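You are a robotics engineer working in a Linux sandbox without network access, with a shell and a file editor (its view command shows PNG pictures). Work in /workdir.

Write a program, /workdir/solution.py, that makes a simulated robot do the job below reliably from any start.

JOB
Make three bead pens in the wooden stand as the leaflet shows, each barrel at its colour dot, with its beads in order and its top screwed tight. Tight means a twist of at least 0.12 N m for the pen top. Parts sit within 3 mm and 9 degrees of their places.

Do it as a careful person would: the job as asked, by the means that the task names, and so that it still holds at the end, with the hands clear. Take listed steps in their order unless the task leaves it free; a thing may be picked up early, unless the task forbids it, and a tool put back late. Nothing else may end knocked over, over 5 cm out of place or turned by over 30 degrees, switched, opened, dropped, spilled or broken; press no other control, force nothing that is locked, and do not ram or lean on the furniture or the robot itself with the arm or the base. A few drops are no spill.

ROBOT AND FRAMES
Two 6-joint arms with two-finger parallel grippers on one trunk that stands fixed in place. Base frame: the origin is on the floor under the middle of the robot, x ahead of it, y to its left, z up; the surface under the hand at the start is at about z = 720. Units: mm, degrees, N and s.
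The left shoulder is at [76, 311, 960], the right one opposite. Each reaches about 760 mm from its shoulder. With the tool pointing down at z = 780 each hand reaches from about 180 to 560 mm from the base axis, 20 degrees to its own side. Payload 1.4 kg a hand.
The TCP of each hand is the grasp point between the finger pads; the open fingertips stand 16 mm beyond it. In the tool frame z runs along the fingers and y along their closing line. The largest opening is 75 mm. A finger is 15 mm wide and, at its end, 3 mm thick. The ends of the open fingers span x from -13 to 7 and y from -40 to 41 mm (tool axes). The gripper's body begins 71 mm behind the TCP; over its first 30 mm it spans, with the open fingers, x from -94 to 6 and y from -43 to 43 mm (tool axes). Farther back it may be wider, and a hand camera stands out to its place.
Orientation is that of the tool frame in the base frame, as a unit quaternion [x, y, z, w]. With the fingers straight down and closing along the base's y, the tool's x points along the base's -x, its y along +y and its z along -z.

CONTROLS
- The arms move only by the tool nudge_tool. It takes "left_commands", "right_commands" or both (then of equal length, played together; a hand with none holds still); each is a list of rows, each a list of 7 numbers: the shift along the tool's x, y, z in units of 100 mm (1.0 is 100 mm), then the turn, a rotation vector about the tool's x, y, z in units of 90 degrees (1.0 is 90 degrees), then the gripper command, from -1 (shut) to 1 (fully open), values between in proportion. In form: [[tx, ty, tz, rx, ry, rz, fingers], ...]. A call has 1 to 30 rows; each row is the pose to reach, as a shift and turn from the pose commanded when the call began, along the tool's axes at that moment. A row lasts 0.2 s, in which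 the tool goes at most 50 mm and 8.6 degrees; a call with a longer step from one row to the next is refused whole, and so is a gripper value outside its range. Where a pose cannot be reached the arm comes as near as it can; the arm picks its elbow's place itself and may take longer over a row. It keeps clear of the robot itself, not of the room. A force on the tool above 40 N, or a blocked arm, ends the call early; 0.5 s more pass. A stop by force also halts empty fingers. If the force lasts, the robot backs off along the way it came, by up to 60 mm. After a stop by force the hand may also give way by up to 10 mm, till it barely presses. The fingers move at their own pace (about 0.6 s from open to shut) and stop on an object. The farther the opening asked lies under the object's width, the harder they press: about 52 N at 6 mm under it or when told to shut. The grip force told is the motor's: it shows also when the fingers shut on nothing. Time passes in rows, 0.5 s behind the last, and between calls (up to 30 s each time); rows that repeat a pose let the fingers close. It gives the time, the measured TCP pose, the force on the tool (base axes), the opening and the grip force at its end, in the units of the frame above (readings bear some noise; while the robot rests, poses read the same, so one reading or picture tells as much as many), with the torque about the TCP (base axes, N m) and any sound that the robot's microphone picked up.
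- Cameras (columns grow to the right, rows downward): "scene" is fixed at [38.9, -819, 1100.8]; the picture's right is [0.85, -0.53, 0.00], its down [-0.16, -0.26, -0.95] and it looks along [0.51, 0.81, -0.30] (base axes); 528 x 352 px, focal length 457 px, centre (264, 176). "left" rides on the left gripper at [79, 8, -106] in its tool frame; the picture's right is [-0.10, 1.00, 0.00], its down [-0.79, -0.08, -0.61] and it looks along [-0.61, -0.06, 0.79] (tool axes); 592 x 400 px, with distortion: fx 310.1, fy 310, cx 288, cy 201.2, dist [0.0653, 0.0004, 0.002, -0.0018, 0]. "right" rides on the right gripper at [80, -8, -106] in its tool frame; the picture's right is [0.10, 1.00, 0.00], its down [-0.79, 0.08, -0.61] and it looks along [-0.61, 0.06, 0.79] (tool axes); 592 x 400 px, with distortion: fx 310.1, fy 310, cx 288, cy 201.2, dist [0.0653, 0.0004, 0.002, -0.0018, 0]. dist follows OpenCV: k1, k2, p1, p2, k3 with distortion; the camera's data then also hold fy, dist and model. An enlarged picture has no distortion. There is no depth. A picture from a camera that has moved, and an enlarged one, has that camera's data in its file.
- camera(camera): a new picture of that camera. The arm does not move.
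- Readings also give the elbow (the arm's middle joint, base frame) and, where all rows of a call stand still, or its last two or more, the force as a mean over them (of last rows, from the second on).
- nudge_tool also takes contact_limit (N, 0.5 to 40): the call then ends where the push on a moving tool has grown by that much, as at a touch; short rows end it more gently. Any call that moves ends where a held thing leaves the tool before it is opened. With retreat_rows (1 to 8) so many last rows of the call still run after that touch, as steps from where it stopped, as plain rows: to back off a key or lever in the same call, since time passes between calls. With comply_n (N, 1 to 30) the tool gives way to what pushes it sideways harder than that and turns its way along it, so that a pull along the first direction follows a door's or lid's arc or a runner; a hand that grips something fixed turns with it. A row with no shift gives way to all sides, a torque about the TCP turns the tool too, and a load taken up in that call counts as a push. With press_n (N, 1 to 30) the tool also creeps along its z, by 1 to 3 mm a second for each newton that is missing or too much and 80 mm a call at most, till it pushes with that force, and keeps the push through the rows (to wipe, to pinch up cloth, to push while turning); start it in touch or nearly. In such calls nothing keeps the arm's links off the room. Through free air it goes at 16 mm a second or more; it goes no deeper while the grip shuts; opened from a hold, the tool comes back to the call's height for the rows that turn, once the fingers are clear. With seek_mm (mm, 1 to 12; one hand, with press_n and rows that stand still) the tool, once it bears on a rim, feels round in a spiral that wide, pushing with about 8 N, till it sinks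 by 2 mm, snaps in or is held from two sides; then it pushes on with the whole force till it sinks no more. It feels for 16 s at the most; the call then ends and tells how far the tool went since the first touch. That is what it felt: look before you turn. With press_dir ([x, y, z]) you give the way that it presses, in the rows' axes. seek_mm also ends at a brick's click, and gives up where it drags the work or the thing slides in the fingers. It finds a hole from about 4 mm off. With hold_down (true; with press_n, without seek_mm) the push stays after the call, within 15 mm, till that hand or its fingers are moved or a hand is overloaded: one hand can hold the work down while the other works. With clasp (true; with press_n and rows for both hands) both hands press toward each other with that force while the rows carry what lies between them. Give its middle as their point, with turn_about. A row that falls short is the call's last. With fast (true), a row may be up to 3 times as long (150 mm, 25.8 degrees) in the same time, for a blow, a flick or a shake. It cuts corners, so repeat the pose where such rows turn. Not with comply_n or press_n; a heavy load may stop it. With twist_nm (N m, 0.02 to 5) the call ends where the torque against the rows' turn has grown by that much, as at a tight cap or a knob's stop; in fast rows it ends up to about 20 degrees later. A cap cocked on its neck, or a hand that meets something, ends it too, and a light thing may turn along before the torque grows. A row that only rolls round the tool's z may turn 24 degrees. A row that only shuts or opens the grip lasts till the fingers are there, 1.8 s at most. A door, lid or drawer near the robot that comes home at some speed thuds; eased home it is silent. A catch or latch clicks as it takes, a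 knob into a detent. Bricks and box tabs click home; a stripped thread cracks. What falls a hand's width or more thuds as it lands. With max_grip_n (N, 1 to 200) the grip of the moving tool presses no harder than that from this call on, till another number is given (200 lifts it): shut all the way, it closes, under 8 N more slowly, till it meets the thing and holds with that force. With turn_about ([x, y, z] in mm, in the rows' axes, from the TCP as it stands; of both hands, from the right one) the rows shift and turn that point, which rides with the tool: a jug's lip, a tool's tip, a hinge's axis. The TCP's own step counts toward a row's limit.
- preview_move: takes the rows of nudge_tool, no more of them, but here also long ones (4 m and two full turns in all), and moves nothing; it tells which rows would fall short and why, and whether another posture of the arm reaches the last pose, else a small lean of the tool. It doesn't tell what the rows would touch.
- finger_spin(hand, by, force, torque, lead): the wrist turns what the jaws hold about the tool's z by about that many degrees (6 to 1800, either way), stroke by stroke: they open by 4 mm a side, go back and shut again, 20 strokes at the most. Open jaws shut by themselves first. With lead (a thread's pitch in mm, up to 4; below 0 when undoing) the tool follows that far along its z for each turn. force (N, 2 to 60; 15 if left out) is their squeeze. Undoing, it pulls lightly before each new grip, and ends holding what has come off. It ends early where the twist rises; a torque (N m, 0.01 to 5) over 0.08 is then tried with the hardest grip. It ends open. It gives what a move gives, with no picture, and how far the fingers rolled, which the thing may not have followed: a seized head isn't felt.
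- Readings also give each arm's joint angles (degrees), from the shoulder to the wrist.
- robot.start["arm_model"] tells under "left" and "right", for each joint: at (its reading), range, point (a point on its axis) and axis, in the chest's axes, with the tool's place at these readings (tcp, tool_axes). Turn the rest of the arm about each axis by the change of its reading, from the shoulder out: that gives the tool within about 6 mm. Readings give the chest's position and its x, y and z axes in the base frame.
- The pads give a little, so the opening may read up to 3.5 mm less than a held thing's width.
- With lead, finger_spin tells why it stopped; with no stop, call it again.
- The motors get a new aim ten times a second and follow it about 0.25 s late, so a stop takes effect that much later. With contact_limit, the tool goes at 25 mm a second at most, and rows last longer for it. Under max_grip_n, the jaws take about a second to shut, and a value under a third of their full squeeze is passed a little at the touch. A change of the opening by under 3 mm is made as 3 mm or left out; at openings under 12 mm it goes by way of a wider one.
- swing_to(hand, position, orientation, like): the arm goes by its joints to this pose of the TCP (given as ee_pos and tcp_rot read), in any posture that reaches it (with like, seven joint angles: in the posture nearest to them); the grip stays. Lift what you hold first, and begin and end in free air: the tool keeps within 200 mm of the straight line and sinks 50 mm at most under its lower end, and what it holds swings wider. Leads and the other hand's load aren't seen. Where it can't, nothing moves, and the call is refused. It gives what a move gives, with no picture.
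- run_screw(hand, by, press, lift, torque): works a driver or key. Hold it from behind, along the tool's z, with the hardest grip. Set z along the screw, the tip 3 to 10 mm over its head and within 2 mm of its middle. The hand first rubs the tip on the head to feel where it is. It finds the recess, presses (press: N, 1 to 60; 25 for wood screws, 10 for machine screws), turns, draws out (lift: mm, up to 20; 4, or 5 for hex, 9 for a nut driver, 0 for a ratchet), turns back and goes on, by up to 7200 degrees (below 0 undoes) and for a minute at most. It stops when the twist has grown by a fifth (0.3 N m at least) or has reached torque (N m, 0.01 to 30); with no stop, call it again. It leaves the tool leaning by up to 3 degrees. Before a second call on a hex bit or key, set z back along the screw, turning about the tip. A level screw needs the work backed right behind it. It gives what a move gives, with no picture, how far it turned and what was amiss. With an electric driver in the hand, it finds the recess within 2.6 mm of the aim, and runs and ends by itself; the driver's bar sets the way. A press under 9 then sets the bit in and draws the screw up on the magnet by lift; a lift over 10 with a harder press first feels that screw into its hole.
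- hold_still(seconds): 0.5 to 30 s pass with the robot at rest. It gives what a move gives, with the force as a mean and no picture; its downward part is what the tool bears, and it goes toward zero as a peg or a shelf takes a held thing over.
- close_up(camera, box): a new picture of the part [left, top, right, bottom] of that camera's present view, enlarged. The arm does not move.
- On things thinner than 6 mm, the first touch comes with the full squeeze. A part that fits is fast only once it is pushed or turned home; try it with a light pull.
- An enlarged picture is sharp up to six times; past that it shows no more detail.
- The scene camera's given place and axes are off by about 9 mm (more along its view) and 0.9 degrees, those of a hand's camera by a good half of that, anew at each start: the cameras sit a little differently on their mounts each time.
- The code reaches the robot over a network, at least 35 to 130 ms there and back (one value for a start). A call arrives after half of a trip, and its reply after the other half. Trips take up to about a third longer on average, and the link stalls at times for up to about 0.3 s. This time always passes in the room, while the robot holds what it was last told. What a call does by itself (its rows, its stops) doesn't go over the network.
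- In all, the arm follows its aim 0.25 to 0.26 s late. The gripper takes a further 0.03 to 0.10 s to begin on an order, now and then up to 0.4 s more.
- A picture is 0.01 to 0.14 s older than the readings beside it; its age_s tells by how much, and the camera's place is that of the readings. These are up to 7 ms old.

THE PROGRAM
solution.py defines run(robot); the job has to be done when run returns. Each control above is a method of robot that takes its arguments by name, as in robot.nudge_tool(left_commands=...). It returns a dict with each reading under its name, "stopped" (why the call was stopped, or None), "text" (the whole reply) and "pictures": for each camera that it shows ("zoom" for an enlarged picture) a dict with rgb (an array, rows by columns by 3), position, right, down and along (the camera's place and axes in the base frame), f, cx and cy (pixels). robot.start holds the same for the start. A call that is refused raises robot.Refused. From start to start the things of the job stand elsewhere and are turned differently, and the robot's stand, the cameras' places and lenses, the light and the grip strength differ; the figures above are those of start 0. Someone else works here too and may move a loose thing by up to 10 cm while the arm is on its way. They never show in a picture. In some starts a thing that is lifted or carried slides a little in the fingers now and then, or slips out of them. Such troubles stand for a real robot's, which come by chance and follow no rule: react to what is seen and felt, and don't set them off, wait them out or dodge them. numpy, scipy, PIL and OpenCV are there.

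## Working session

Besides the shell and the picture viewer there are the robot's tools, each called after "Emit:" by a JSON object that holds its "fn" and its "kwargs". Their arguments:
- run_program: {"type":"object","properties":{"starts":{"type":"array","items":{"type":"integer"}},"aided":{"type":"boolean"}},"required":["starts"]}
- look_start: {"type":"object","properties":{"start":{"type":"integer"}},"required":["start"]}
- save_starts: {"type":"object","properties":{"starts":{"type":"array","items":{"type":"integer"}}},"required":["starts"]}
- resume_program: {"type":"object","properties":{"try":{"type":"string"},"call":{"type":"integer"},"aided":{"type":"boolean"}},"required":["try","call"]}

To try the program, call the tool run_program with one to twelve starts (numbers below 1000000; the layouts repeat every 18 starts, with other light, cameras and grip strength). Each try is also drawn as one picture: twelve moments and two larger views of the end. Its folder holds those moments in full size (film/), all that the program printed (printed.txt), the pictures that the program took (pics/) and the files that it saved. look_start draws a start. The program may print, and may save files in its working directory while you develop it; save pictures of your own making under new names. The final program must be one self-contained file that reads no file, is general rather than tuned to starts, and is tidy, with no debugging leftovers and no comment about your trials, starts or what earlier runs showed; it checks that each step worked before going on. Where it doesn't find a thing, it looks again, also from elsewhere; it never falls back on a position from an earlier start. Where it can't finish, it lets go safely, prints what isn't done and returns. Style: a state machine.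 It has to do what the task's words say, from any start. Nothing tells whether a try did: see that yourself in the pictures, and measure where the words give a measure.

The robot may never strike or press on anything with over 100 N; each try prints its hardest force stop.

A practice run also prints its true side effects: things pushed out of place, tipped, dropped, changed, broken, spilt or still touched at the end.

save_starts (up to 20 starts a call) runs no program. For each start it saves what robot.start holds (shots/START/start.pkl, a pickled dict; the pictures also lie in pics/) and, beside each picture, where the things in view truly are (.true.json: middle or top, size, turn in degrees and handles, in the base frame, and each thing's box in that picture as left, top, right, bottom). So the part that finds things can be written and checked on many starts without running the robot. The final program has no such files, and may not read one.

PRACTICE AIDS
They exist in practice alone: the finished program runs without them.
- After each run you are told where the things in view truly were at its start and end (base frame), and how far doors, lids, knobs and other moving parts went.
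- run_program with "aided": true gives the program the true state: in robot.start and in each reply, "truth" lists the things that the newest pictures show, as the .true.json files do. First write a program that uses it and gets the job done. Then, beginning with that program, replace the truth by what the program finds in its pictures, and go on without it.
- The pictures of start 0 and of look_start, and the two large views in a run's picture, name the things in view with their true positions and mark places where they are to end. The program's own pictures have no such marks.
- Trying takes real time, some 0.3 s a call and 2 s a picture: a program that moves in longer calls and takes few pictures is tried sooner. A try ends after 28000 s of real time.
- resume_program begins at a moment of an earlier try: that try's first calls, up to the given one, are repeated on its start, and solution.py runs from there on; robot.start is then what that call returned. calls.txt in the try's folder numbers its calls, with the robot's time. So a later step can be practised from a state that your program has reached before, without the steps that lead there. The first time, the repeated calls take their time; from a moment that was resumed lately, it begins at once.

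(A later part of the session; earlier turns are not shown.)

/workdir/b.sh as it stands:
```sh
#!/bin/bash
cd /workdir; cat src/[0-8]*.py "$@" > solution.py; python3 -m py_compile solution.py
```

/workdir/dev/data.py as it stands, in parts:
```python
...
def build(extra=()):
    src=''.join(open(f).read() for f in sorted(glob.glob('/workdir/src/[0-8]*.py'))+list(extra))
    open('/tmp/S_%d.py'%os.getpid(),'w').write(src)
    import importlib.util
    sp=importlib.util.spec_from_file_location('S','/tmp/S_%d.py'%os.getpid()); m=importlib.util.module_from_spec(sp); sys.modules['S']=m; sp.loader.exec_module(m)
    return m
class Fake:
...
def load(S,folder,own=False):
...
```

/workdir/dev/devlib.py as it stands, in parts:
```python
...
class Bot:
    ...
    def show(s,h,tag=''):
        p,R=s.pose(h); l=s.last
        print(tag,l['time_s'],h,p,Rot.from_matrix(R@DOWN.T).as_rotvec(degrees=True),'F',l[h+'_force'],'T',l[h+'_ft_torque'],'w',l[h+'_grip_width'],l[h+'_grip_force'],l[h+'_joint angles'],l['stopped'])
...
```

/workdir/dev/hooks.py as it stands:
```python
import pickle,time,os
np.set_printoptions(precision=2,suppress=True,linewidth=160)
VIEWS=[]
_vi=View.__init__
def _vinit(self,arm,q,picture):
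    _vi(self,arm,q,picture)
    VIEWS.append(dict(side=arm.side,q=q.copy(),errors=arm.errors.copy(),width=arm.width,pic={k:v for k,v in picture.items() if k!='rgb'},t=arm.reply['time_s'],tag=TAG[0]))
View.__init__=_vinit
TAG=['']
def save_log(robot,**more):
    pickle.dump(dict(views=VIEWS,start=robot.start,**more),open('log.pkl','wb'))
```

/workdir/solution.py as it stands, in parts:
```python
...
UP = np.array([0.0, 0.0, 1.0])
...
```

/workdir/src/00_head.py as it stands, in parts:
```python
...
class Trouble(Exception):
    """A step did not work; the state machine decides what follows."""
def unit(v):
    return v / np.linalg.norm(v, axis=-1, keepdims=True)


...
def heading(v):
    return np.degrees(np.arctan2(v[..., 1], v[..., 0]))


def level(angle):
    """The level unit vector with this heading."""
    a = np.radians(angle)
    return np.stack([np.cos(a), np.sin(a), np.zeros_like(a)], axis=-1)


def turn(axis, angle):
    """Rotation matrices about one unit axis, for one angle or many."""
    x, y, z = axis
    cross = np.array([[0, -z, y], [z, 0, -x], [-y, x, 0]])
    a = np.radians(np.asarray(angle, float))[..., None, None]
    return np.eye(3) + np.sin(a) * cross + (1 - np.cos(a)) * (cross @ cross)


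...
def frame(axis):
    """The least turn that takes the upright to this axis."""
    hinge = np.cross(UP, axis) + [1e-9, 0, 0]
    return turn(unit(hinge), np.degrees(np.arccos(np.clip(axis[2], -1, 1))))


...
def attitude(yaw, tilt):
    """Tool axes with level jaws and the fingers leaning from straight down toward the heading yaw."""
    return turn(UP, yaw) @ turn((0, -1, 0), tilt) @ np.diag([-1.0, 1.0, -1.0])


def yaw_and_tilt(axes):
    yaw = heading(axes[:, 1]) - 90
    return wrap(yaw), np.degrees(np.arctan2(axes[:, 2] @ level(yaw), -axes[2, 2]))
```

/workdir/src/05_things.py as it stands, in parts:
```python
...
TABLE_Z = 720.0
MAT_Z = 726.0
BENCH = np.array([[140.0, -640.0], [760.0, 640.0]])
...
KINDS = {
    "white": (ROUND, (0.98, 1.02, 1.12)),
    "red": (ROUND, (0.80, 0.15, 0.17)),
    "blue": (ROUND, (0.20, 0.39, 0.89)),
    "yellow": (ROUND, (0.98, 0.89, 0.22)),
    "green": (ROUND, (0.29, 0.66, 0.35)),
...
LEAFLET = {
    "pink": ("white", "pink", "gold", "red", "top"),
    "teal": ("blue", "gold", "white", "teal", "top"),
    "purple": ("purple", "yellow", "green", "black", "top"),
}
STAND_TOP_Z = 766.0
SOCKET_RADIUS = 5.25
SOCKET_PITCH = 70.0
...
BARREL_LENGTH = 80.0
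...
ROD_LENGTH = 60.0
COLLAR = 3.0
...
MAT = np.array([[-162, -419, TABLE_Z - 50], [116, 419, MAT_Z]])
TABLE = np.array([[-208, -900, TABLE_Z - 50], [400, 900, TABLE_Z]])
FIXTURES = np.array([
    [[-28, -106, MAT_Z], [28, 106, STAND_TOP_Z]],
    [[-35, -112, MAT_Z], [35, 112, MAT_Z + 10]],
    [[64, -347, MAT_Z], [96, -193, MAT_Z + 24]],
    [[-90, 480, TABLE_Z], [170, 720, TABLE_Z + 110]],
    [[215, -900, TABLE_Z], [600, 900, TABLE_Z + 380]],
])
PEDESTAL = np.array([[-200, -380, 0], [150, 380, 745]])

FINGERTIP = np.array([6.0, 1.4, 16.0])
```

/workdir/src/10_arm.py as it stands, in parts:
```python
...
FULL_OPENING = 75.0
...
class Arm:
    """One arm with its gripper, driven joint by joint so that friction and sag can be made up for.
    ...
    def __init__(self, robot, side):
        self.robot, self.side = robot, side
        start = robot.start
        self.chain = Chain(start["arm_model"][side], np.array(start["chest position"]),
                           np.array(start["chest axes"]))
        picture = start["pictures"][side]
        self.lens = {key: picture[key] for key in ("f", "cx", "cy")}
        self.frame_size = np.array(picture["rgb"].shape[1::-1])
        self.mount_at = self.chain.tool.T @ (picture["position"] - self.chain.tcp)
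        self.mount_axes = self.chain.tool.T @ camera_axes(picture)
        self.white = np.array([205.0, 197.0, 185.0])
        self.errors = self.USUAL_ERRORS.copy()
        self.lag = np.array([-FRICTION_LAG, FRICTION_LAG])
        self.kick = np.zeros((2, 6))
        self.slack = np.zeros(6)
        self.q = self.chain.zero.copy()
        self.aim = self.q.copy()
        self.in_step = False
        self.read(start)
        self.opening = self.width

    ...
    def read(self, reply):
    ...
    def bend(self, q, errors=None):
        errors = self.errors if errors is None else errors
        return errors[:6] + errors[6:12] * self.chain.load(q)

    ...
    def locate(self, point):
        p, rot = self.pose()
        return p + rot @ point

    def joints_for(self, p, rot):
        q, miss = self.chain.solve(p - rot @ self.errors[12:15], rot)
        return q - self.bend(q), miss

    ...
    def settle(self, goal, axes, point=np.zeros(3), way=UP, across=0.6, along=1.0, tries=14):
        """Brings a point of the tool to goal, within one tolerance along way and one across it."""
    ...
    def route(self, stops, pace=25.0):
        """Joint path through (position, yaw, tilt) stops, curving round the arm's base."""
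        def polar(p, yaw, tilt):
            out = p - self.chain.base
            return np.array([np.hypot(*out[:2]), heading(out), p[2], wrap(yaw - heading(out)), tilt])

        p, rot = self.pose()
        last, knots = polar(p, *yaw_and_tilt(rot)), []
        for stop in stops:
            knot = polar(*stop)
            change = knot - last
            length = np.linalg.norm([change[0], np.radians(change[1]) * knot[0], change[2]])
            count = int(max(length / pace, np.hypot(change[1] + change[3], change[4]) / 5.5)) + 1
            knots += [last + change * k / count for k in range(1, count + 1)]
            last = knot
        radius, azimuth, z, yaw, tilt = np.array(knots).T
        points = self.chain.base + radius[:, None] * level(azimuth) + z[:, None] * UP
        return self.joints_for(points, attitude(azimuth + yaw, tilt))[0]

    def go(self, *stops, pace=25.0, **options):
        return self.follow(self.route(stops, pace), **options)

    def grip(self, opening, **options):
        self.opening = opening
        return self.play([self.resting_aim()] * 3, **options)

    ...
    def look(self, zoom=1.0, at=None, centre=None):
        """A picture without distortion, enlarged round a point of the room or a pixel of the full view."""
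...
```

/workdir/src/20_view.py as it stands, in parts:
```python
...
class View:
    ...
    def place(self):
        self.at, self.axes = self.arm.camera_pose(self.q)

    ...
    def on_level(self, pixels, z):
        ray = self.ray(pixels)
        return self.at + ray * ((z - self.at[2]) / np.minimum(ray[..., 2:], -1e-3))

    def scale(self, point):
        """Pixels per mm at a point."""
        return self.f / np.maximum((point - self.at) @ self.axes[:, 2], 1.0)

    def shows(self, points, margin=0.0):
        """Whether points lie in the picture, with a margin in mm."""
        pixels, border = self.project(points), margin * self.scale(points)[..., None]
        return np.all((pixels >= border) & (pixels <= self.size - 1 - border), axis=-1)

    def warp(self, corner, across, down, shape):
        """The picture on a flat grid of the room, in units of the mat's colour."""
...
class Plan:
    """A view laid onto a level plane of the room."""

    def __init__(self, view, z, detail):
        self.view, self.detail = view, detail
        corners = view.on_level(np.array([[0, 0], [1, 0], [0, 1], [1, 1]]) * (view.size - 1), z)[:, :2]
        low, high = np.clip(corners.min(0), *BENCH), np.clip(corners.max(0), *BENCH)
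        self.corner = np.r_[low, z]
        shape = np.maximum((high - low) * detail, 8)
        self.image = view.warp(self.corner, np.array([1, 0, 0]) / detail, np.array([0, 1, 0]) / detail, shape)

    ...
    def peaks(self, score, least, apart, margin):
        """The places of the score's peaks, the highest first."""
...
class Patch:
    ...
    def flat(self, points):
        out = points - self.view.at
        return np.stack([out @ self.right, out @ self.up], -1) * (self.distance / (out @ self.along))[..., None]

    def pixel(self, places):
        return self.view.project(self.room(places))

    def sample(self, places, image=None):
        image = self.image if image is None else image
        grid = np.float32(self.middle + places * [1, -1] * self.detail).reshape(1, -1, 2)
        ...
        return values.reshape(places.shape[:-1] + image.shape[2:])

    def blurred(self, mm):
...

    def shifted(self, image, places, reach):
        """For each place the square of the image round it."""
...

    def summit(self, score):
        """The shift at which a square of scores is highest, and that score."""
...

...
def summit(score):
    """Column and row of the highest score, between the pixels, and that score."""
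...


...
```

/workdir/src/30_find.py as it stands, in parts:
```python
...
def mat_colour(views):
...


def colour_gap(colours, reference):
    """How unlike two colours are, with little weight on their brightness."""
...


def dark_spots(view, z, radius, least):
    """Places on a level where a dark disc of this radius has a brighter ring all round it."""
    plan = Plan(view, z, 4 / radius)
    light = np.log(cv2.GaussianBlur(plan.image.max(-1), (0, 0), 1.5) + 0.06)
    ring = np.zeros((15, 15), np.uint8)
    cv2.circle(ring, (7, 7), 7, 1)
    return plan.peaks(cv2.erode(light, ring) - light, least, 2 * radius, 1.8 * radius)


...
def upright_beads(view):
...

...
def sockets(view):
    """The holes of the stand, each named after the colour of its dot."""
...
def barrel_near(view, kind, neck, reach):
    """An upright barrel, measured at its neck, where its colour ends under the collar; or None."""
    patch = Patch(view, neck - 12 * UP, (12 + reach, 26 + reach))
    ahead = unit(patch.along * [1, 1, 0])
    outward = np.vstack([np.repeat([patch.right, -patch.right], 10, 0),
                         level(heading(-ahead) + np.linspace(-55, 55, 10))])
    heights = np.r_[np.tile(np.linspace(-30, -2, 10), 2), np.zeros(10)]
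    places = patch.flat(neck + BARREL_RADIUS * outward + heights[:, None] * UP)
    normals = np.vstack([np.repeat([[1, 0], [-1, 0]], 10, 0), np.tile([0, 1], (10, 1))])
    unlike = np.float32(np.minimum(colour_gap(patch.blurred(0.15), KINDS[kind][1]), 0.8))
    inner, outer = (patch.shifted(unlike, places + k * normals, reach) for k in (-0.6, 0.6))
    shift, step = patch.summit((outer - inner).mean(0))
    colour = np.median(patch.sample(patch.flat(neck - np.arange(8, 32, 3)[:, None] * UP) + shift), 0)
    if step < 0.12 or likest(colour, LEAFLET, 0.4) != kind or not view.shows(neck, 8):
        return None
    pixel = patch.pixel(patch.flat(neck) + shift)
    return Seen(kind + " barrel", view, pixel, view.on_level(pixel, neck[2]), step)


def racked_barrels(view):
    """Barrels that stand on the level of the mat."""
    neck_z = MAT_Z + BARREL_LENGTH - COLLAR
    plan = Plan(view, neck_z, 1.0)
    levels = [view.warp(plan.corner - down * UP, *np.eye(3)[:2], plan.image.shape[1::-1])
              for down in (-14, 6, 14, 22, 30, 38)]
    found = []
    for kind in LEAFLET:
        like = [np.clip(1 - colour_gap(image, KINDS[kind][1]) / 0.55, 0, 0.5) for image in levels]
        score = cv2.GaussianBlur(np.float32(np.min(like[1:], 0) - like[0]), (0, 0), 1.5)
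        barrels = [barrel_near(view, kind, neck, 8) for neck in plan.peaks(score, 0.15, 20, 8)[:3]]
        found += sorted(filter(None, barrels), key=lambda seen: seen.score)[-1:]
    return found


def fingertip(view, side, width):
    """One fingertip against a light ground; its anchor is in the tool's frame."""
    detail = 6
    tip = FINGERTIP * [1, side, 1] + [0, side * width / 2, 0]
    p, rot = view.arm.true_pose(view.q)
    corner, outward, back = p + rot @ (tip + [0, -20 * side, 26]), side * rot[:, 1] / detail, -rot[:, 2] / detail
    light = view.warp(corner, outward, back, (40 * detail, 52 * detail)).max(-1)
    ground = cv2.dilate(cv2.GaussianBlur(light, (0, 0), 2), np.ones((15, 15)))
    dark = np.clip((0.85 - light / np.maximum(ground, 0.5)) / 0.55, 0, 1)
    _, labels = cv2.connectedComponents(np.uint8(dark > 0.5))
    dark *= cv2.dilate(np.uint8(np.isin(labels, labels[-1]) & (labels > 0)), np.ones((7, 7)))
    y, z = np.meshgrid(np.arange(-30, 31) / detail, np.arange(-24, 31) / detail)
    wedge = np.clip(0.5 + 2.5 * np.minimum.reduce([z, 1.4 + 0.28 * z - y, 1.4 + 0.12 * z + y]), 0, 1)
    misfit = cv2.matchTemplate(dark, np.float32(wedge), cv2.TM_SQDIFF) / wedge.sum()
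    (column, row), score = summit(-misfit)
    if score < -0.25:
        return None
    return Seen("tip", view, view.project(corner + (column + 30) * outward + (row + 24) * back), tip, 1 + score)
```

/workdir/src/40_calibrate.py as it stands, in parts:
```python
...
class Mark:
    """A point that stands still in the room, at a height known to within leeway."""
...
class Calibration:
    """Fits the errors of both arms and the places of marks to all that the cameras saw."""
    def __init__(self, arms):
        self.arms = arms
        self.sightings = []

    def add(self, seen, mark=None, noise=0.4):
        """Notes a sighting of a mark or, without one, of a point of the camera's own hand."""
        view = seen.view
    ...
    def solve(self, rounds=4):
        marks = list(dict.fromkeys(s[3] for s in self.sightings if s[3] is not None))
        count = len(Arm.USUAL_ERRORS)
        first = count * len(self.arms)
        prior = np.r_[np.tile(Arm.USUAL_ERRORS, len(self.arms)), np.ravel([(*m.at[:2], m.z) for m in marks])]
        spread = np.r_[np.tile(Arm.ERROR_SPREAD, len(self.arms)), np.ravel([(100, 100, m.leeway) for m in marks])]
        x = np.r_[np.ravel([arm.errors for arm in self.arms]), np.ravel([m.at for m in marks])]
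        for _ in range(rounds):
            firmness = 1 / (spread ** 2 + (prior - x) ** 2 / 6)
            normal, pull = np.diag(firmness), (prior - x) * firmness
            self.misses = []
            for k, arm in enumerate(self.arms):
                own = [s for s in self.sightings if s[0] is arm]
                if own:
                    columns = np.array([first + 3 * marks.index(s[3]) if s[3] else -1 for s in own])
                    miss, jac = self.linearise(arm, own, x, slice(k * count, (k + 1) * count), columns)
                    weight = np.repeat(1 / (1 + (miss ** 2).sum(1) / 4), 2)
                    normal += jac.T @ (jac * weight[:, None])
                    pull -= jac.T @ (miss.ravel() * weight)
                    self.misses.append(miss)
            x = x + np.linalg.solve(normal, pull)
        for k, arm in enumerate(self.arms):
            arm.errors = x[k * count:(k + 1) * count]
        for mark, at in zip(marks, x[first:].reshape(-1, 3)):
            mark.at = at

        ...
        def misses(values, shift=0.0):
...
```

```bash
cd /workdir && python3 - <<'EOF'
s=open('/workdir/src/30_find.py').read()
s=s.replace('''def dark_spots(''','''def likeness(colours, reference):
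    """1 where the hue and depth of a colour are the reference's, 0 for greys and other hues."""
    tint, wanted = (np.log(c + 0.15) - np.log(c + 0.15).mean(-1, keepdims=True)
                    for c in (colours, np.float32(reference)))
    share = tint @ wanted / (wanted @ wanted)
    stray = np.linalg.norm(tint - share[..., None] * wanted, axis=-1) / np.linalg.norm(wanted)
    return np.clip(share - 0.8 * stray, 0, 0.7) / 0.7


def dark_spots(''',1)
a=s.index('    unlike = np.float32(np.minimum(colour_gap(patch'); b=s.index('    pixel = patch.pixel(patch.flat(neck) + shift)')
s=s[:a]+'''    like = likeness(patch.blurred(0.15), KINDS[kind][1])
    inner, outer = (patch.shifted(like, places + k * normals, reach) for k in (-0.9, 0.9))
    shift, step = patch.summit((inner - outer).mean(0))
    body = patch.sample(patch.flat(neck - np.arange(8, 32, 3)[:, None] * UP) + shift, like)
    if step < 0.25 or np.median(body) < 0.5 or not view.shows(neck, 8):
        return None
'''+s[b:]
a=s.index('def racked_barrels'); b=s.index('def fingertip(')
s=s[:a]+'''def barrels_near(view, neck):
    """The upright barrels that have their necks level with this one and within 150 mm of it."""
    plan = Plan(view, neck[2], 1.0, neck[:2] + [[-150], [150]])
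    levels = [view.warp(plan.corner - down * UP, *np.eye(3)[:2], plan.image.shape[1::-1])
              for down in (-12, 6, 14, 22, 30, 38)]
    found = []
    for kind in LEAFLET:
        like = [likeness(image, KINDS[kind][1]) for image in levels]
        score = cv2.GaussianBlur(np.min(like[1:], 0) - like[0], (0, 0), 1.5)
        barrels = [barrel_near(view, kind, point, 8) for point in plan.peaks(score, 0.3, 20, 8)[:3]]
        found += sorted(filter(None, barrels), key=lambda seen: seen.score)[-1:]
    return found


'''+s[b:]
open('/workdir/src/30_find.py','w').write(s)
s=open('/workdir/src/20_view.py').read()
s=s.replace('def __init__(self, view, z, detail):','def __init__(self, view, z, detail, bounds=BENCH):').replace('np.clip(corners.min(0), *BENCH), np.clip(corners.max(0), *BENCH)','np.clip(corners.min(0), *bounds), np.clip(corners.max(0), *bounds)')
open('/workdir/src/20_view.py','w').write(s)
s=open('/workdir/src/40_calibrate.py').read()
s=s.replace('''        self.sightings = []

''','''        self.sightings = []
        self.spans = []

''',1)
s=s.replace('''            x = x + np.linalg.solve''','''            for a, b, length in self.spans:
                i, j = (first + 3 * marks.index(mark) for mark in (a, b))
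                between, row = x[j:j + 3] - x[i:i + 3], np.zeros(len(x))
                row[i:i + 3], row[j:j + 3] = -unit(between), unit(between)
                normal += np.outer(row, row) / 0.1 ** 2
                pull += row * (length - np.linalg.norm(between)) / 0.1 ** 2
            x = x + np.linalg.solve''')
open('/workdir/src/40_calibrate.py','w').write(s)
s=open('/workdir/src/10_arm.py').read()
s=s.replace('''        """Joint path through (position, yaw, tilt) stops, curving round the arm's base."""''','''        """Joint path through (position, yaw, tilt) stops, curving round the arm's base, and its misses."""''')
s=s.replace('''attitude(azimuth + yaw, tilt))[0]''','''attitude(azimuth + yaw, tilt))''').replace('self.follow(self.route(stops, pace), **options)','self.follow(self.route(stops, pace)[0], **options)')
open('/workdir/src/10_arm.py','w').write(s)
s=open('/workdir/src/05_things.py').read()
s=s.replace('PEDESTAL =','RACK = np.array([80.0, -270.0, MAT_Z])\nPEDESTAL =')
open('/workdir/src/05_things.py','w').write(s)
EOF
cat > src/50_room.py <<'EOF'

# ---------------------------------------------------------------- the room and ways through it

@dataclass(eq=False)
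class Part:
    """A loose bead, top or barrel. Its mark lies rise above its middle; axis is None while unknown."""
    kind: str
    mark: Mark
    rise: float = 0.0
    axis: np.ndarray = None
    facing: float = 0.0

    @property
    def centre(self):
        return self.mark.at - self.rise * UP

    @property
    def shape(self):
        return KINDS[self.kind][0]

    @property
    def upright(self):
        return self.axis is not None and self.axis[2] > 0.98


@dataclass(eq=False)
class Pen:
    """A place in the stand and what has been built there."""
    colour: str
    socket: Mark
    seated: bool = False
    layers: int = 0
    tight: bool = False

    @property
    def neck(self):
        return self.socket.at * [1, 1, 0] + (SOCKET_FLOOR_Z + BARREL_LENGTH - COLLAR) * UP

    @property
    def tip(self):
        return self.neck + (COLLAR + ROD_LENGTH) * UP


def finger_points(opening):
    """Points on the skin of both fingers, in the tool's frame."""
    points = []
    for z, thickness in ((16, 3), (12, 4), (7, 5.5), (1, 7), (-6, 9), (-14, 13), (-26, 19), (-42, 26), (-60, 28)):
        for x in np.linspace(6, z - 20, 3 + (16 - z) // 14):
            points += [(x, side * (opening / 2 + y), z) for side in (-1, 1) for y in (0, thickness)]
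    return np.array(points)


def hand_balls():
    """Balls (x, y, z, radius) that fill the gripper's body, its motor and its camera."""
    body = [(x, y, -86, 17) for x in (-8, -32, -56, -80) for y in (-30, 0, 30)]
    motor = [(-44, 0, z, 36) for z in (-125, -160)]
    bracket = [(x, 0, z, 12) for x, z in ((10, -150), (35, -143), (60, -135))]
    camera = [(89 + x, y, -119 + z, 8) for x, z in ((-1, 14), (14, 1), (1, -14), (-14, -1)) for y in (-18, 0, 18)]
    return np.array(body + motor + bracket + camera, float)


def body(arm, q, opening, load=()):
    """Centres and radii of balls that stand for an arm at joint angles q, with what it carries."""
    p, rot, _, joints = arm.chain.links(q + arm.bend(q))
    fingers = finger_points(opening)
    balls = np.vstack([np.c_[fingers, np.zeros(len(fingers))], hand_balls(), *load])
    share = np.linspace(0, 1, 5)[:, None]
    links = [joints[..., None, k, :] * (1 - share) + joints[..., None, k + 1, :] * share for k in (2, 3)]
    centres = np.concatenate([p[..., None, :] + balls[:, :3] @ rot.swapaxes(-1, -2), *links], -2)
    return centres, np.r_[balls[:, 3], np.full(10, 45.0)]


def box_distance(points, low, high):
    out = np.maximum(low - points, points - high)
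    return np.linalg.norm(np.maximum(out, 0), axis=-1) + np.minimum(out.max(-1), 0)


class Room:
    """What is known to stand where, and which poses and paths keep clear of it."""

    def __init__(self, arms):
        self.arms = arms
        self.pens, self.parts, self.barrels = [], [], []
        self.origin, self.axes = np.array([520.0, 0.0, 0.0]), np.eye(3)

    def other(self, arm):
        return self.arms[arm is self.arms[0]]

    def align(self):
        """Takes the board's place from the sockets."""
        at = np.array(sorted((pen.socket.at for pen in self.pens), key=lambda p: p[1]))
        self.origin, self.axes = at.mean(0) * [1, 1, 0], turn(UP, heading(at[-1] - at[0]) - 90)

    def on_board(self, points):
        return self.origin + np.asarray(points, float) @ self.axes.T

    def local(self, points):
        return (points - self.origin) @ self.axes

    def off_mat(self, points):
        """How far points are outside the mat's edge; below zero within."""
        return box_distance(self.local(points)[..., :2], *MAT[:, :2])

    def floor(self, points):
        return np.where(self.off_mat(points) < 0, MAT_Z, TABLE_Z)

    def gaps(self, points, ignore=()):
        """The distance of points from the nearest thing on the table."""
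        posts = [(part.centre, 0, 9.5) for part in self.parts if part not in ignore]
        for barrel in self.barrels:
            if barrel not in ignore:
                posts += [(barrel.mark.at - 75 * UP, 75, 5), (barrel.mark.at, COLLAR + ROD_LENGTH, 2)]
        for pen in self.pens:
            if pen.seated and pen not in ignore:
                posts += [(pen.neck - 50 * UP, 50, 5), (pen.neck + 10 * UP, 54, 9.5 if pen.layers else 2)]
        local = self.local(points)
        gaps = box_distance(points, *PEDESTAL)
        for low, high in FIXTURES:
            gaps = np.minimum(gaps, box_distance(local, low, high))
        for foot, height, radius in posts:
            gaps = np.minimum(gaps, box_distance(points, foot, foot + height * UP) - radius)
        return gaps

    def clearance(self, arm, q, opening, ignore=(), load=(), hands_gap=20.0):
        """How far an arm at q keeps from everything; fingertips count as 6 mm off the mat when on it."""
        centres, radii = body(arm, q, opening, load)
        local = self.local(centres)
        floor = np.minimum(box_distance(local, *MAT), box_distance(local, *TABLE)) + 6 * (radii == 0)
        other = self.other(arm)
        their_centres, their_radii = body(other, other.q, other.width)
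        hands = np.min([cKDTree(their_centres[their_radii == r]).query(centres, distance_upper_bound=150)[0] - r
                        for r in np.unique(their_radii)], 0) - hands_gap
        return (np.minimum.reduce([self.gaps(centres, ignore), floor, hands]) - radii).min(-1)

    @staticmethod
    def postures(arm, p, rot):
        """Joint angles for tool poses, and a cost that is endless out of reach and grows near limits."""
        q, miss = arm.joints_for(p, rot)
        limits = arm.chain.limits + np.outer(np.arange(6) == 2, [16, -18])
        room = np.minimum(q - limits[:, 0], limits[:, 1] - q).min(-1)
        return q, np.where((miss < 0.5) & (room > 4), np.maximum(1 - room / 24, 0) ** 2 * 3, np.inf)

    def way_to(self, arm, p, yaw, tilt, ignore=(), load=(), hands_gap=20.0):
        """A joint path to a pose: the lowest that keeps clear, or else the one that keeps clearest."""
        here, axes = arm.pose()
        ends = [(here, *yaw_and_tilt(axes)), (p, yaw, tilt)]
        best = None
        for height, back in [(0, 0)] + list(itertools.product((810, 870, 930, 980), (0, 50, 110))):
            stops = []
            for at, its_yaw, its_tilt in ends:
                if at[2] < height - 10:
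                    top = at * [1, 1, 0] + height * UP - back * unit((at - arm.chain.base) * [1, 1, 0])
                    stops.append((top, its_yaw, its_tilt))
            if height and not stops:
                continue
            path, miss = arm.route(stops + ends[1:])
            if miss.max() > 1 or path[:, 2].max() > 160:
                continue
            whole = np.vstack([arm.q, path])
            gaps = self.clearance(arm, whole, max(arm.width, arm.opening), ignore, load, hands_gap)
            steps = np.linalg.norm(np.diff(arm.chain.pose(whole)[0], axis=0), axis=1)
            gone = np.r_[0, np.cumsum(steps)]
            need = np.minimum(28, np.minimum(gaps[0] + 0.2 * gone, gaps[-1] + 0.2 * (gone[-1] - gone)) - 4)
            spare = (gaps - need).min()
            if spare >= 0:
                return path
            if gaps[1:-1].min(initial=99) > 4 and (best is None or spare > best[0]):
                best = spare, path
        if best is None:
            raise Trouble("no clear way for the %s arm" % arm.side)
        return best[1]

    def viewpoints(self, arm, target, yaw, tilt, distance, ignore=(), sway=(40, 20, 70)):
        """Tool poses (position, yaw, tilt) that show the target, those nearest to the wish first."""
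        steps = np.array(list(itertools.product(*(np.linspace(-1, 1, n) for n in (9, 7, 5)))))
        yaws, tilts, distances = (steps * sway + [yaw, tilt, distance]).T
        rot = attitude(yaws, tilts)
        eye = target - distances[:, None] * (rot @ arm.mount_axes @ unit(np.array([0, -0.33, 1])))
        p = eye - rot @ arm.mount_at
        q, cost = self.postures(arm, p, rot)
        cost = cost + (steps ** 2) @ [3, 1.5, 1]
        for k in np.argsort(cost)[:np.isfinite(cost).sum()]:
            sight = target + np.linspace(25, distances[k], 40)[:, None] * unit(eye[k] - target)
            if self.gaps(sight, ignore).min() > 4 and self.clearance(arm, q[k], arm.opening) > 25:
                yield p[k], yaws[k], tilts[k]
EOF
sed -i 's/^SOCKET_RADIUS/SOCKET_FLOOR_Z = 736.0\nSOCKET_RADIUS/' src/05_things.py
cat > src/60_survey.py <<'EOF'

# ---------------------------------------------------------------- looking round

class Scout:
    """Moves the cameras about, and keeps the room and the calibration up with what they show."""

    def __init__(self, robot):
        self.arms = [Arm(robot, side) for side in ("left", "right")]
        self.room = Room(self.arms)
        self.calibration = Calibration(self.arms)
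        self.tips = []

    # ---- moving

    def travel(self, arm, p, yaw, tilt, **care):
        for _ in range(2):
            if arm.follow(self.room.way_to(arm, p, yaw, tilt, **care)):
                return
        raise Trouble("the %s arm did not get through" % arm.side)

    def park(self, arm):
        self.travel(arm, np.array([255.0, 410.0 * arm.sign, 960.0]), 20.0 * arm.sign, 5.0)

    def face(self, arm, target, yaw, tilt, distance, **wishes):
        """Brings an arm's camera to bear on a target; tells whether it could."""
        for pose in itertools.islice(self.room.viewpoints(arm, target, yaw, tilt, distance, **wishes), 3):
            try:
                self.travel(arm, *pose)
                return True
            except Trouble:
                continue
        return False

    def azimuth(self, arm, point):
        return heading(point - arm.chain.base)

    # ---- the first survey

    def measure_fingers(self, arm):
        """Notes where the open fingertips show, until they have been seen well twice."""
        if sum(seen.view.arm is arm for seen in self.tips) < 4:
            view = arm.look(2.4, at=arm.locate(FINGERTIP * [1, 0, 1]))
            pair = [fingertip(view, side, arm.width) for side in (-1, 1)]
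            if all(pair):
                self.tips += pair

    def find_stand(self):
        """Sets the board's rough place from the first sockets that a wide picture shows."""
        views, found = [], []
        for x, y, tilt in ((290, 200, 8), (350, 150, 20), (240, 150, 0), (380, 300, 20)):
            for arm in self.arms:
                arm.opening = FULL_OPENING
                at = np.array([x, y * arm.sign, 960.0])
                self.travel(arm, at, -20.0 * arm.sign, tilt)
                views.append(arm.look())
                arm.white = mat_colour([view for view in views if view.arm is arm])
                self.measure_fingers(arm)
                found += sockets(views[-1])
            if len(found) >= 2:
                break
        else:
            raise Trouble("the stand is not to be seen")
        offsets = {colour + " socket": (1 - k) * SOCKET_PITCH for k, colour in enumerate(LEAFLET)}
        self.room.origin = np.median([seen.anchor * [1, 1, 0] - [0, offsets[seen.kind], 0] for seen in found], 0)
        return views

    def sweep(self, arm):
        """Pictures of an arm's half of the board, in postures like those of its work."""
        views = []
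        for x, y, swing, tilt, distance in ((-140, 330, 0, 0, 320), (25, 320, -15, 15, 300), (10, 70, 15, 20, 310),
                                            (-135, 90, 25, 0, 320), (-15, 0, -15, 35, 250)):
            target = self.room.on_board([x, y * arm.sign, MAT_Z + 7])
            if self.face(arm, target, self.azimuth(arm, target) + swing * arm.sign, tilt, distance):
                views += [arm.look()] + [arm.look(2.4, centre=np.array([column, 0])) for column in (172, 412)]
                self.measure_fingers(arm)
        return views

    def survey(self):
        views = self.find_stand()
        for arm in self.arms:
            self.park(self.room.other(arm))
            views += self.sweep(arm)
            arm.white = mat_colour([view for view in views if view.arm is arm and view.f < 400])
        self.calibrate(views)
        self.list_barrels(views)
        return views

    def calibrate(self, views):
        """Calibrates on the things that are one of a kind, then on all sockets and upright beads."""
        seen = [one for view in views for one in sockets(view) + upright_beads(view)]
        single = [one for one in seen if sum(one.kind in layers for layers in LEAFLET.values()) < 2]
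        for chosen, apart, leeway in ((single, np.inf, 2.0), (seen, 7.0, 0.3)):
            self.calibration = Calibration(self.arms)
            for one in self.tips:
                self.calibration.add(one, noise=0.12)
            groups = self.group(chosen, apart)
            marks = [self.mark(group, leeway) for group in groups]
            self.room.pens = []
            for colour in LEAFLET:
                own = [mark for mark, group in zip(marks, groups) if group[0].kind == colour + " socket"]
                if not own:
                    raise Trouble("the %s dot is not to be seen" % colour)
                self.room.pens.append(Pen(colour, own[0]))
            row = sorted((pen.socket for pen in self.room.pens), key=lambda mark: mark.at[1])
            self.calibration.spans = [(a, b, SOCKET_PITCH) for a, b in zip(row, row[1:])]
            self.calibration.solve(12)
            self.room.align()
            for view in views:
                view.place()
        self.room.parts = [Part(group[0].kind, mark, KINDS[group[0].kind][0].mouth, UP)
                           for mark, group in zip(marks, groups) if group[0].kind in KINDS]

    def resting(self, seen):
        """Where the anchor of something seen is, given that it rests on the mat or on the table."""
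        at = seen.view.on_level(seen.pixel, seen.anchor[2])
        if seen.kind in KINDS and self.room.off_mat(at) > 2:
            return seen.view.on_level(seen.pixel, seen.anchor[2] - MAT_Z + TABLE_Z)
        return at

    def group(self, seen, apart):
        """Sorts sightings into groups that show the same thing, the best seen first."""
        groups = []
        for one in sorted(seen, key=lambda one: -one.score):
            for group in groups:
                if group[0].kind == one.kind and np.linalg.norm(self.resting(group[0]) - self.resting(one)) < apart:
                    group.append(one)
                    break
            else:
                groups.append([one])
        return sorted(groups, key=lambda group: -sum(one.score for one in group))

    def mark(self, group, leeway):
        """A new mark for a group of sightings, which go into the calibration."""
        at = np.median([self.resting(one) for one in group], 0)
        at[2] = self.resting(group[0])[2]
        mark = Mark(at, 4.0 if group[0].kind in KINDS and abs(self.room.off_mat(at)) < 9 else leeway)
        for one in group:
            self.calibration.add(one, mark, 0.3 + 0.3 / one.view.scale(at))
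        return mark

    def list_barrels(self, views):
        neck = self.room.on_board(RACK + (BARREL_LENGTH - COLLAR) * UP)
        seen = [one for view in views if view.shows(neck, -60) for one in barrels_near(view, neck)]
        self.room.barrels = []
        for colour in LEAFLET:
            for group in self.group([one for one in seen if one.kind == colour + " barrel"], 7.0)[:1]:
                self.room.barrels.append(Part(colour, self.mark(group, 1.5), axis=UP))
        self.calibration.solve(2)
EOF
sed -i 's/        self.robot, self.side = robot, side/        self.robot, self.side = robot, side\n        self.sign = 1 if side == "left" else -1/' src/10_arm.py
cat > dev/t_survey2.py <<'EOF'
def run(robot):
    s=Scout(robot)
    try:
        t=time.process_time()
        views=s.survey()
        print('t',s.arms[1].reply['time_s'],len(views),len(s.tips),'origin',s.room.origin,'miss',[np.percentile(np.linalg.norm(m,axis=1),[50,90,100]) for m in s.calibration.misses])
        print(sorted(p.kind for p in s.room.parts),[(b.kind,s.room.local(b.mark.at)) for b in s.room.barrels])
    finally:
        save_log(robot)
EOF
./b.sh dev/hooks.py dev/t_survey2.py; cat > /tmp/fake.py <<'EOF'
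import sys,pickle,time; sys.path.insert(0,'/workdir/dev')
from data import *
S=build()
np.set_printoptions(precision=1,suppress=True,linewidth=170)
for n,o in ((3,(365,-50)),(15,(565,55)),(13,(365,100))):
    sc=S.Scout(Fake(pickle.load(open('/workdir/shots/%d/start.pkl'%n,'rb'))))
    def follow(arm):
        def f(path,**k):
            arm.q=path[-1]; print('   ',arm.side,len(path),arm.pose()[0],np.array(S.yaw_and_tilt(arm.pose()[1])),arm.q); return True
        return f
    for a in sc.arms: a.follow=follow(a); a.look=lambda *a,**k:None
    sc.measure_fingers=lambda a:None
    sc.room.origin=np.array([*o,0.]); t=time.time()
    for a in sc.arms: sc.travel(a,np.array([290,200.*a.sign,960]),-20*a.sign,8)
    sc.park(sc.arms[1]); print(len(sc.sweep(sc.arms[0])),time.time()-t)
EOF
python3 /tmp/fake.py
```

```text
    left 4 [290.2 199.9 960. ] [-20.   8.] [ 23.2  -2.5 110.4  63.7  90.5   3.2]
    right 5 [ 290.  -200.2  960. ] [19.9  8. ] [ 23.2  -2.5 110.4  63.7  90.5   3.2]
    right 9 [ 254.8 -410.1  960. ] [-20.   5.] [-28.4  -5.6 113.5  66.8  89.3  -8.3]
    left 5 [199.9 286.6 928.7] [-6.9  0. ] [  5.8 -18.8 131.7  66.8  90.   -1.1]
    left 6 [330.7 294.8 898.8] [-20.2  15. ] [  1.   -1.7 123.9  43.   85.1 -18.5]
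    left 12 [209.9  56.4 928.6] [-31.9   0. ] [ 54.9  12.5 101.9  65.1  90.   23.1]
    left 8 [278.8   1.8 828.1] [-35.4  41.7] [ 58.5  11.4 137.4  -8.9 105.1  17.7]
12 0.3937036991119385
    left 14 [289.8 200.1 960. ] [-20.   8.] [ 23.2  -2.5 110.3  63.7  90.4   3.2]
    right 5 [ 289.8 -200.2  960. ] [19.9  8. ] [ 23.3  -2.5 110.3  63.7  90.4   3.2]
    right 9 [ 254.7 -410.   960. ] [-20.1   5. ] [-28.3  -5.6 113.4  66.8  89.3  -8.3]
    left 10 [376.2 376.2 924.1] [13.1  6.6] [-13.5  15.8  97.9  59.1  90.   -0.4]
    left 7 [525.3 384.6 898.4] [-6.9 15. ] [-10.3  43.3  61.8  59.8  85.6 -16.7]
    left 11 [380.5 145.6 924.1] [2.3 6.7] [24.  22.  89.5 61.9 92.9 26.1]
    left 9 [474.2 101.7 827.3] [-31.5  41.6] [ 24.4  26.2 116.3  -4.8  85.2  -5.4]
12 0.4929625988006592
    left 9 [290.2 200.  960.1] [-20.    8.1] [ 23.3  -2.5 110.3  63.7  90.4   3.2]
    right 7 [ 290.  -200.3  959.9] [20.  8.] [ 23.2  -2.5 110.4  63.7  90.4   3.2]
    right 9 [ 254.8 -410.1  959.9] [-20.   5.] [-28.4  -5.6 113.5  66.8  89.3  -8.3]
    left 11 [203.  416.1 928.7] [38.3  0.1] [-38.9  -8.6 124.   64.3  90.   -0.7]
    left 7 [325.7 416.6 898.9] [ 5. 15.] [-23.7   2.5 119.7  43.   85.2 -18.1]
    left 9 [204.7 196.2 928.7] [-7.9  0.1] [ 30.3 -10.9 125.9  64.7  90.   22.4]
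    left 6 [290.  121.7 845.9] [-19.6  28.4] [ 40.7  -1.7 140.1  14.2  99.8  18.7]
12 0.37802553176879883
```

```bash
cd /workdir && python3 - <<'EOF'
s=open('/workdir/src/60_survey.py').read()
a=s.index('        for x, y, swing, tilt, distance in'); b=s.index('            if self.face(arm, target, self.azimuth')
s=s[:a]+'''        for x, y, swing, tilt, distance in ((-155, 330, 0, 0, 280), (10, 320, -15, 15, 260), (0, 90, 15, 20, 270),
                                            (-150, 100, 25, 0, 280), (-15, 0, -15, 35, 240)):
            target = self.room.on_board([x, y * arm.sign, STAND_TOP_Z + 5])
'''+s[b:]
open('/workdir/src/60_survey.py','w').write(s)
EOF
./b.sh dev/hooks.py dev/t_survey2.py; python3 /tmp/fake.py | grep -v '^  '
```

```text
15 0.3548314571380615
15 0.530034065246582
15 0.3388857841491699
```

Emit:
{"fn": "run_program", "kwargs": {"starts": [3,6,15]}}

```text
start 3: the program ran to its end; ended at 39 s after 52 calls; force stops 0; side effects: none; picture: runs/012_start3/film.png
truly, at the start (base frame, mm): pen barrel middle [445.0, -370.0, 796.0], turned -90.0 degrees; round bead middle [317.0, 183.0, 733.0], turned -102.0 degrees; faceted bead middle [239.0, -265.0, 733.0], turned 99.0 degrees; flat bead middle [276.0, 286.0, 730.0], turned -169.0 degrees; round bead middle [427.0, 129.0, 733.0], turned 169.0 degrees; pen barrel middle [445.0, -270.0, 796.0], turned -90.0 degrees; flat bead middle [255.0, 140.0, 730.0], turned -90.0 degrees; round bead middle [416.0, 282.0, 733.0], turned 57.0 degrees; faceted bead middle [345.0, 99.0, 733.0], turned -44.0 degrees; pen barrel middle [445.0, -320.0, 796.0], turned -90.0 degrees; faceted bead middle [255.0, 195.0, 733.0], turned -90.0 degrees; round bead middle [410.0, 217.0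, 733.0], turned -24.0 degrees; flat bead middle [315.0, 250.0, 730.0], turned -90.0 degrees; pen top middle [275.0, 39.0, 733.0], turned 169.0 degrees; pen top middle [214.0, -42.0, 733.0], turned 110.0 degrees; pen top middle [293.0, -171.0, 733.0], turned 78.0 degrees
truly, at the end (base frame, mm): round bead middle [317.0, 183.0, 733.0], turned -102.0 degrees; flat bead middle [276.0, 286.0, 730.0], turned -169.0 degrees; round bead middle [427.0, 129.0, 733.0], turned 169.0 degrees; pen barrel middle [445.0, -270.0, 796.0], turned -90.0 degrees; flat bead middle [255.0, 140.0, 730.0], turned -90.0 degrees; round bead middle [416.0, 282.0, 733.0], turned 57.0 degrees; faceted bead middle [345.0, 99.0, 733.0], turned -44.0 degrees; faceted bead middle [255.0, 195.0, 733.0], turned -90.0 degrees; round bead middle [410.0, 217.0, 733.0], turned -24.0 degrees; flat bead middle [315.0, 250.0, 730.0], turned -90.0 degrees; pen top middle [275.0, 39.0, 733.0], turned 169.0 degrees; pen top middle [214.0, -42.0, 733.0], turned 110.0 degrees; pen top middle [293.0, -171.0, 733.0], turned 78.0 degrees; pen stand middle [365.0, -50.0, 746.0], turned -90.0 degrees; project board middle [345.0, -50.0, 738.0], turned -90.0 degrees; yellow t-shirt middle [390.0, 540.0, 752.0], its own corners (two of the hem, then the upper outer ends) [[394.0, 461.0, 721.0], [391.0, 533.0, 721.0], [494.0, 579.0, 721.0], [315.0, 479.0, 721.0]], the middle of its top edge [415.0, 634.0, 722.0], 21% lying open
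t 39.0 32 8 origin [358.58 -51.59   0.  ] miss [array([0.53, 1.34, 3.25]), array([0.57, 1.43, 3.21])]
['black', 'gold', 'gold', 'green', 'pink', 'purple', 'red', 'teal', 'white', 'white', 'yellow'] [('pink', array([  82.3 , -320.77,  805.31])), ('teal', array([  82.08, -221.15,  803.43])), ('purple', array([  82.07, -270.92,  804.01]))]

start 6: the program ran to its end; ended at 43 s after 52 calls; force stops 0; side effects: none; picture: runs/012_start6/film.png
truly, at the start (base frame, mm): pen barrel middle [495.0, -270.0, 796.0], turned -90.0 degrees; round bead middle [383.0, 286.0, 733.0], turned 46.0 degrees; faceted bead middle [267.0, -226.0, 733.0], turned -25.0 degrees; flat bead middle [323.0, 376.0, 730.0], turned -17.0 degrees; round bead middle [473.0, 266.0, 733.0], turned 143.0 degrees; pen barrel middle [495.0, -170.0, 796.0], turned -90.0 degrees; round bead middle [271.0, -93.0, 733.0], turned -89.0 degrees; flat bead middle [298.0, 197.0, 730.0], turned 26.0 degrees; round bead middle [439.0, 423.0, 733.0], turned 9.0 degrees; faceted bead middle [365.0, 198.0, 733.0], turned 22.0 degrees; pen barrel middle [495.0, -220.0, 796.0], turned -90.0 degrees; faceted bead middle [293.0, 312.0, 733.0], turned -6.0 degrees; round bead middle [418.0, 331.0, 733.0], turned -4.0 degrees; round bead middle [238.0, -286.0, 727.0], turned -64.0 degrees; flat bead middle [366.0, 369.0, 730.0], turned -76.0 degrees; pen top middle [325.0, 120.0, 733.0], turned 163.0 degrees
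truly, at the end (base frame, mm): round bead middle [383.0, 286.0, 733.0], turned 46.0 degrees; faceted bead middle [267.0, -226.0, 733.0], turned -25.0 degrees; flat bead middle [323.0, 376.0, 730.0], turned -17.0 degrees; round bead middle [473.0, 266.0, 733.0], turned 143.0 degrees; pen barrel middle [495.0, -170.0, 796.0], turned -90.0 degrees; round bead middle [271.0, -93.0, 733.0], turned -89.0 degrees; flat bead middle [298.0, 197.0, 730.0], turned 26.0 degrees; round bead middle [439.0, 423.0, 733.0], turned 9.0 degrees; faceted bead middle [365.0, 198.0, 733.0], turned 22.0 degrees; pen barrel middle [495.0, -220.0, 796.0], turned -90.0 degrees; faceted bead middle [293.0, 312.0, 733.0], turned -6.0 degrees; round bead middle [418.0, 331.0, 733.0], turned -4.0 degrees; round bead middle [238.0, -286.0, 727.0], turned -64.0 degrees; flat bead middle [366.0, 369.0, 730.0], turned -76.0 degrees; pen top middle [325.0, 120.0, 733.0], turned 163.0 degrees; pen top middle [321.0, 92.0, 733.0], turned 27.0 degrees
t 42.7 32 8 origin [421.96  55.76   0.  ] miss [array([0.46, 0.9 , 2.01]), array([0.72, 1.96, 2.88])]
['black', 'blue', 'gold', 'gold', 'pink', 'purple', 'red', 'teal', 'white', 'white', 'yellow'] [('pink', array([  80.96, -319.8 ,  804.33])), ('teal', array([  81.1 , -220.02,  802.61])), ('purple', array([  80.6 , -269.57,  803.07]))]

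start 15: the program ran to its end; ended at 47 s after 52 calls; force stops 0; side effects: none; picture: runs/012_start15/film.png
truly, at the start (base frame, mm): pen barrel middle [645.0, -270.0, 796.0], turned -90.0 degrees; round bead middle [492.0, 311.0, 733.0], turned -36.0 degrees; faceted bead middle [452.0, -251.0, 733.0], turned -105.0 degrees; flat bead middle [456.0, 385.0, 730.0], turned -131.0 degrees; round bead middle [619.0, 206.0, 733.0], turned 37.0 degrees; pen barrel middle [645.0, -170.0, 796.0], turned -90.0 degrees; round bead middle [416.0, -194.0, 733.0], turned -42.0 degrees; flat bead middle [455.0, 240.0, 730.0], turned -90.0 degrees; round bead middle [623.0, 339.0, 733.0], turned 72.0 degrees; faceted bead middle [491.0, 266.0, 733.0], turned -67.0 degrees; pen barrel middle [645.0, -220.0, 796.0], turned -90.0 degrees; faceted bead middle [455.0, 295.0, 733.0], turned -90.0 degrees; round bead middle [565.0, 324.0, 733.0], turned 37.0 degrees; round bead middle [464.0, -361.0, 733.0], turned 148.0 degrees; flat bead middle [521.0, 369.0, 730.0], turned -139.0 degrees; pen top middle [421.0, 86.0, 733.0], turned 73.0 degrees
truly, at the end (base frame, mm): pen barrel middle [645.0, -270.0, 796.0], turned -90.0 degrees; round bead middle [492.0, 311.0, 733.0], turned -36.0 degrees; flat bead middle [456.0, 385.0, 730.0], turned -131.0 degrees; round bead middle [619.0, 206.0, 733.0], turned 37.0 degrees; pen barrel middle [645.0, -170.0, 796.0], turned -90.0 degrees; flat bead middle [455.0, 240.0, 730.0], turned -90.0 degrees; round bead middle [623.0, 339.0, 733.0], turned 72.0 degrees; faceted bead middle [491.0, 266.0, 733.0], turned -67.0 degrees; pen barrel middle [645.0, -220.0, 796.0], turned -90.0 degrees; faceted bead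 middle [455.0, 295.0, 733.0], turned -90.0 degrees; round bead middle [565.0, 324.0, 733.0], turned 37.0 degrees; flat bead middle [521.0, 369.0, 730.0], turned -139.0 degrees; pen top middle [421.0, 86.0, 733.0], turned 73.0 degrees; pen top middle [469.0, 55.0, 733.0], turned -33.0 degrees; pen stand middle [565.0, 50.0, 746.0], turned -90.0 degrees; project board middle [545.0, 50.0, 738.0], turned -90.0 degrees
t 46.9 32 8 origin [572.05  53.33   0.  ] miss [array([0.56, 1.33, 2.37]), array([0.83, 1.76, 3.14])]
['black', 'blue', 'gold', 'gold', 'green', 'pink', 'purple', 'red', 'teal', 'white', 'white', 'yellow'] [('pink', array([  81.33, -320.13,  803.98])), ('teal', array([  80.  , -220.44,  803.63])), ('purple', array([  80.25, -270.22,  803.97]))]
```

```bash
cd /workdir && cat >> dev/hooks.py <<'EOF'
def show(arm,tag=''):
    p,rot=arm.pose(); r=arm.reply
    print(tag,r['time_s'],arm.side[0],p,np.array(yaw_and_tilt(rot)),'F',arm.force,'w',arm.width,arm.squeeze,r['stopped'] or '',[l for l in r['text'].split('\n') if 'sound' in l.lower() or 'heard' in l.lower()])
def tell(robot,name,near,tag=''):
    r=robot.camera(camera='scene'); T=r.get('truth') or []
    if isinstance(T,dict): T=T.get('things',[])
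    for side in ('left','right'):
        c=[t for t in T if name in t['name'] and np.linalg.norm(np.array(t['centre'])-near)<35]
        if c: break
        T=robot.camera(camera=side).get('truth') or []
    print('  truth',tag,[(t['name'],t['centre'],t['tilt'],t['yaw']) for t in c])
def dump(s,name):
    robot=s.arms[0].robot
    for a in s.arms: a.robot=None
    for t in s.tips: t.view=None
    rep=[a.reply for a in s.arms]
    for a in s.arms: a.reply={k:v for k,v in a.reply.items() if k!='pictures'}
    import copyreg
    st=dict(arms=[{k:v for k,v in a.__dict__.items() if k not in('chain',)} for a in s.arms])
    for a,r in zip(s.arms,rep): a.robot=robot; a.reply=r
EOF
python3 - <<'EOF'
s=open('/workdir/dev/hooks.py').read()
open('/workdir/dev/hooks.py','w').write(s[:s.index('def dump')])
EOF
cat > dev/t_barrel.py <<'EOF'
def put_barrel(s,robot,pen,verbose=True):
    room=s.room; arm=s.arms[1]; other=s.arms[0]
    barrel=[b for b in room.barrels if b.kind==pen.colour][0]
    drop=15.
    best=None
    for tilt in (45,50,55,60):
        for swing in (0,-10,10,-20,20):
            at=barrel.mark.at-drop*UP; yaw=s.azimuth(arm,at)*0.5+swing; to=pen.neck-drop*UP; yaw2=s.azimuth(arm,to)
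            q,c=room.postures(arm,np.array([at,at+50*UP,to,to+45*UP]),attitude(np.array([yaw,yaw,yaw2,yaw2]),tilt))
            if np.isfinite(c).all():
                gap=room.clearance(arm,q[:1],30,(barrel,))[0]; gap2=room.clearance(arm,q[2:3],30,(barrel,))[0]
                cost=c.sum()+max(0,15-gap)+max(0,12-gap2)+abs(swing)/20+abs(tilt-50)/10
                if best is None or cost<best[0]: best=(cost,tilt,yaw,yaw2,gap,gap2)
    _,tilt,yaw,yaw2,g1,g2=best; print(pen.colour,np.array(best))
    rot=attitude(yaw,tilt); arm.opening=32
    at=barrel.mark.at-drop*UP
    s.travel(arm,at-40*level(yaw)+15*UP,yaw,tilt)
    TAG[0]='pre'; v=arm.look(3,at=barrel.mark.at-10*UP)
    seen=barrel_near(v,barrel.kind,barrel.mark.at,6)
    print('seen',seen and (seen.score,seen.anchor-barrel.mark.at))
    if seen: s.calibration.add(seen,barrel.mark,0.3); s.calibration.solve(2)
    at=barrel.mark.at-drop*UP
    arm.go((at,yaw,tilt),pace=8); show(arm,'near'); ok=arm.settle(at,rot,across=1.0,along=2); show(arm,'settled %s'%ok)
    p,R=arm.pose(); neck=R.T@(barrel.mark.at-p); up=R.T@UP
    arm.grip(0); show(arm,'shut')
    room.barrels.remove(barrel)
    arm.go((p+50*UP,yaw,tilt),pace=6); show(arm,'lift')
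    TAG[0]='held'; arm.look(2.2,at=arm.locate(neck-30*up)); arm.look(2.2,at=arm.locate(neck+30*up))
    tell(robot,'barrel',arm.locate(neck))
    load=[np.r_[neck+k*up,5] for k in range(-75,64,10)]
    rot=attitude(yaw2,tilt); foot=neck-77*up
    rot=frame(rot@up).T@rot; print('tilt now',yaw_and_tilt(rot))
    goal=pen.socket.at+7*UP
    s.travel(arm,goal+15*UP-rot@foot,*yaw_and_tilt(rot),load=load)
    arm.go((goal-rot@foot,*yaw_and_tilt(rot)),pace=6)
    ok=arm.settle(goal,rot,foot,across=0.7,along=2); show(arm,'over %s'%ok)
    TAG[0]='over'; arm.look(4,at=goal)
    if s.face(other,goal,s.azimuth(other,goal),40,290): TAG[0]='obs'; other.look(5,at=goal); other.look()
    for z in (-10,-25,-34,-40):
        arm.go((goal+z*UP-rot@foot,*yaw_and_tilt(rot)),pace=4); show(arm,'down %d'%z); print('   foot',arm.locate(foot)-pen.socket.at)
    tell(robot,'barrel',pen.neck,'in')
    arm.grip(30); p,R=arm.pose()
    arm.go((p-45*level(yaw2)+15*UP,yaw2,tilt),pace=10); pen.seated=True
    tell(robot,'barrel',pen.neck,'free')
    TAG[0]='after'; arm.look(2.2,at=pen.neck+10*UP)
    s.park(other)
def run(robot):
    s=Scout(robot)
    try:
        s.survey(); del VIEWS[:]
        for pen in s.room.pens: put_barrel(s,robot,pen)
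    finally:
        save_log(robot)
EOF
./b.sh dev/hooks.py dev/t_barrel.py
```

```text
(no output)
```

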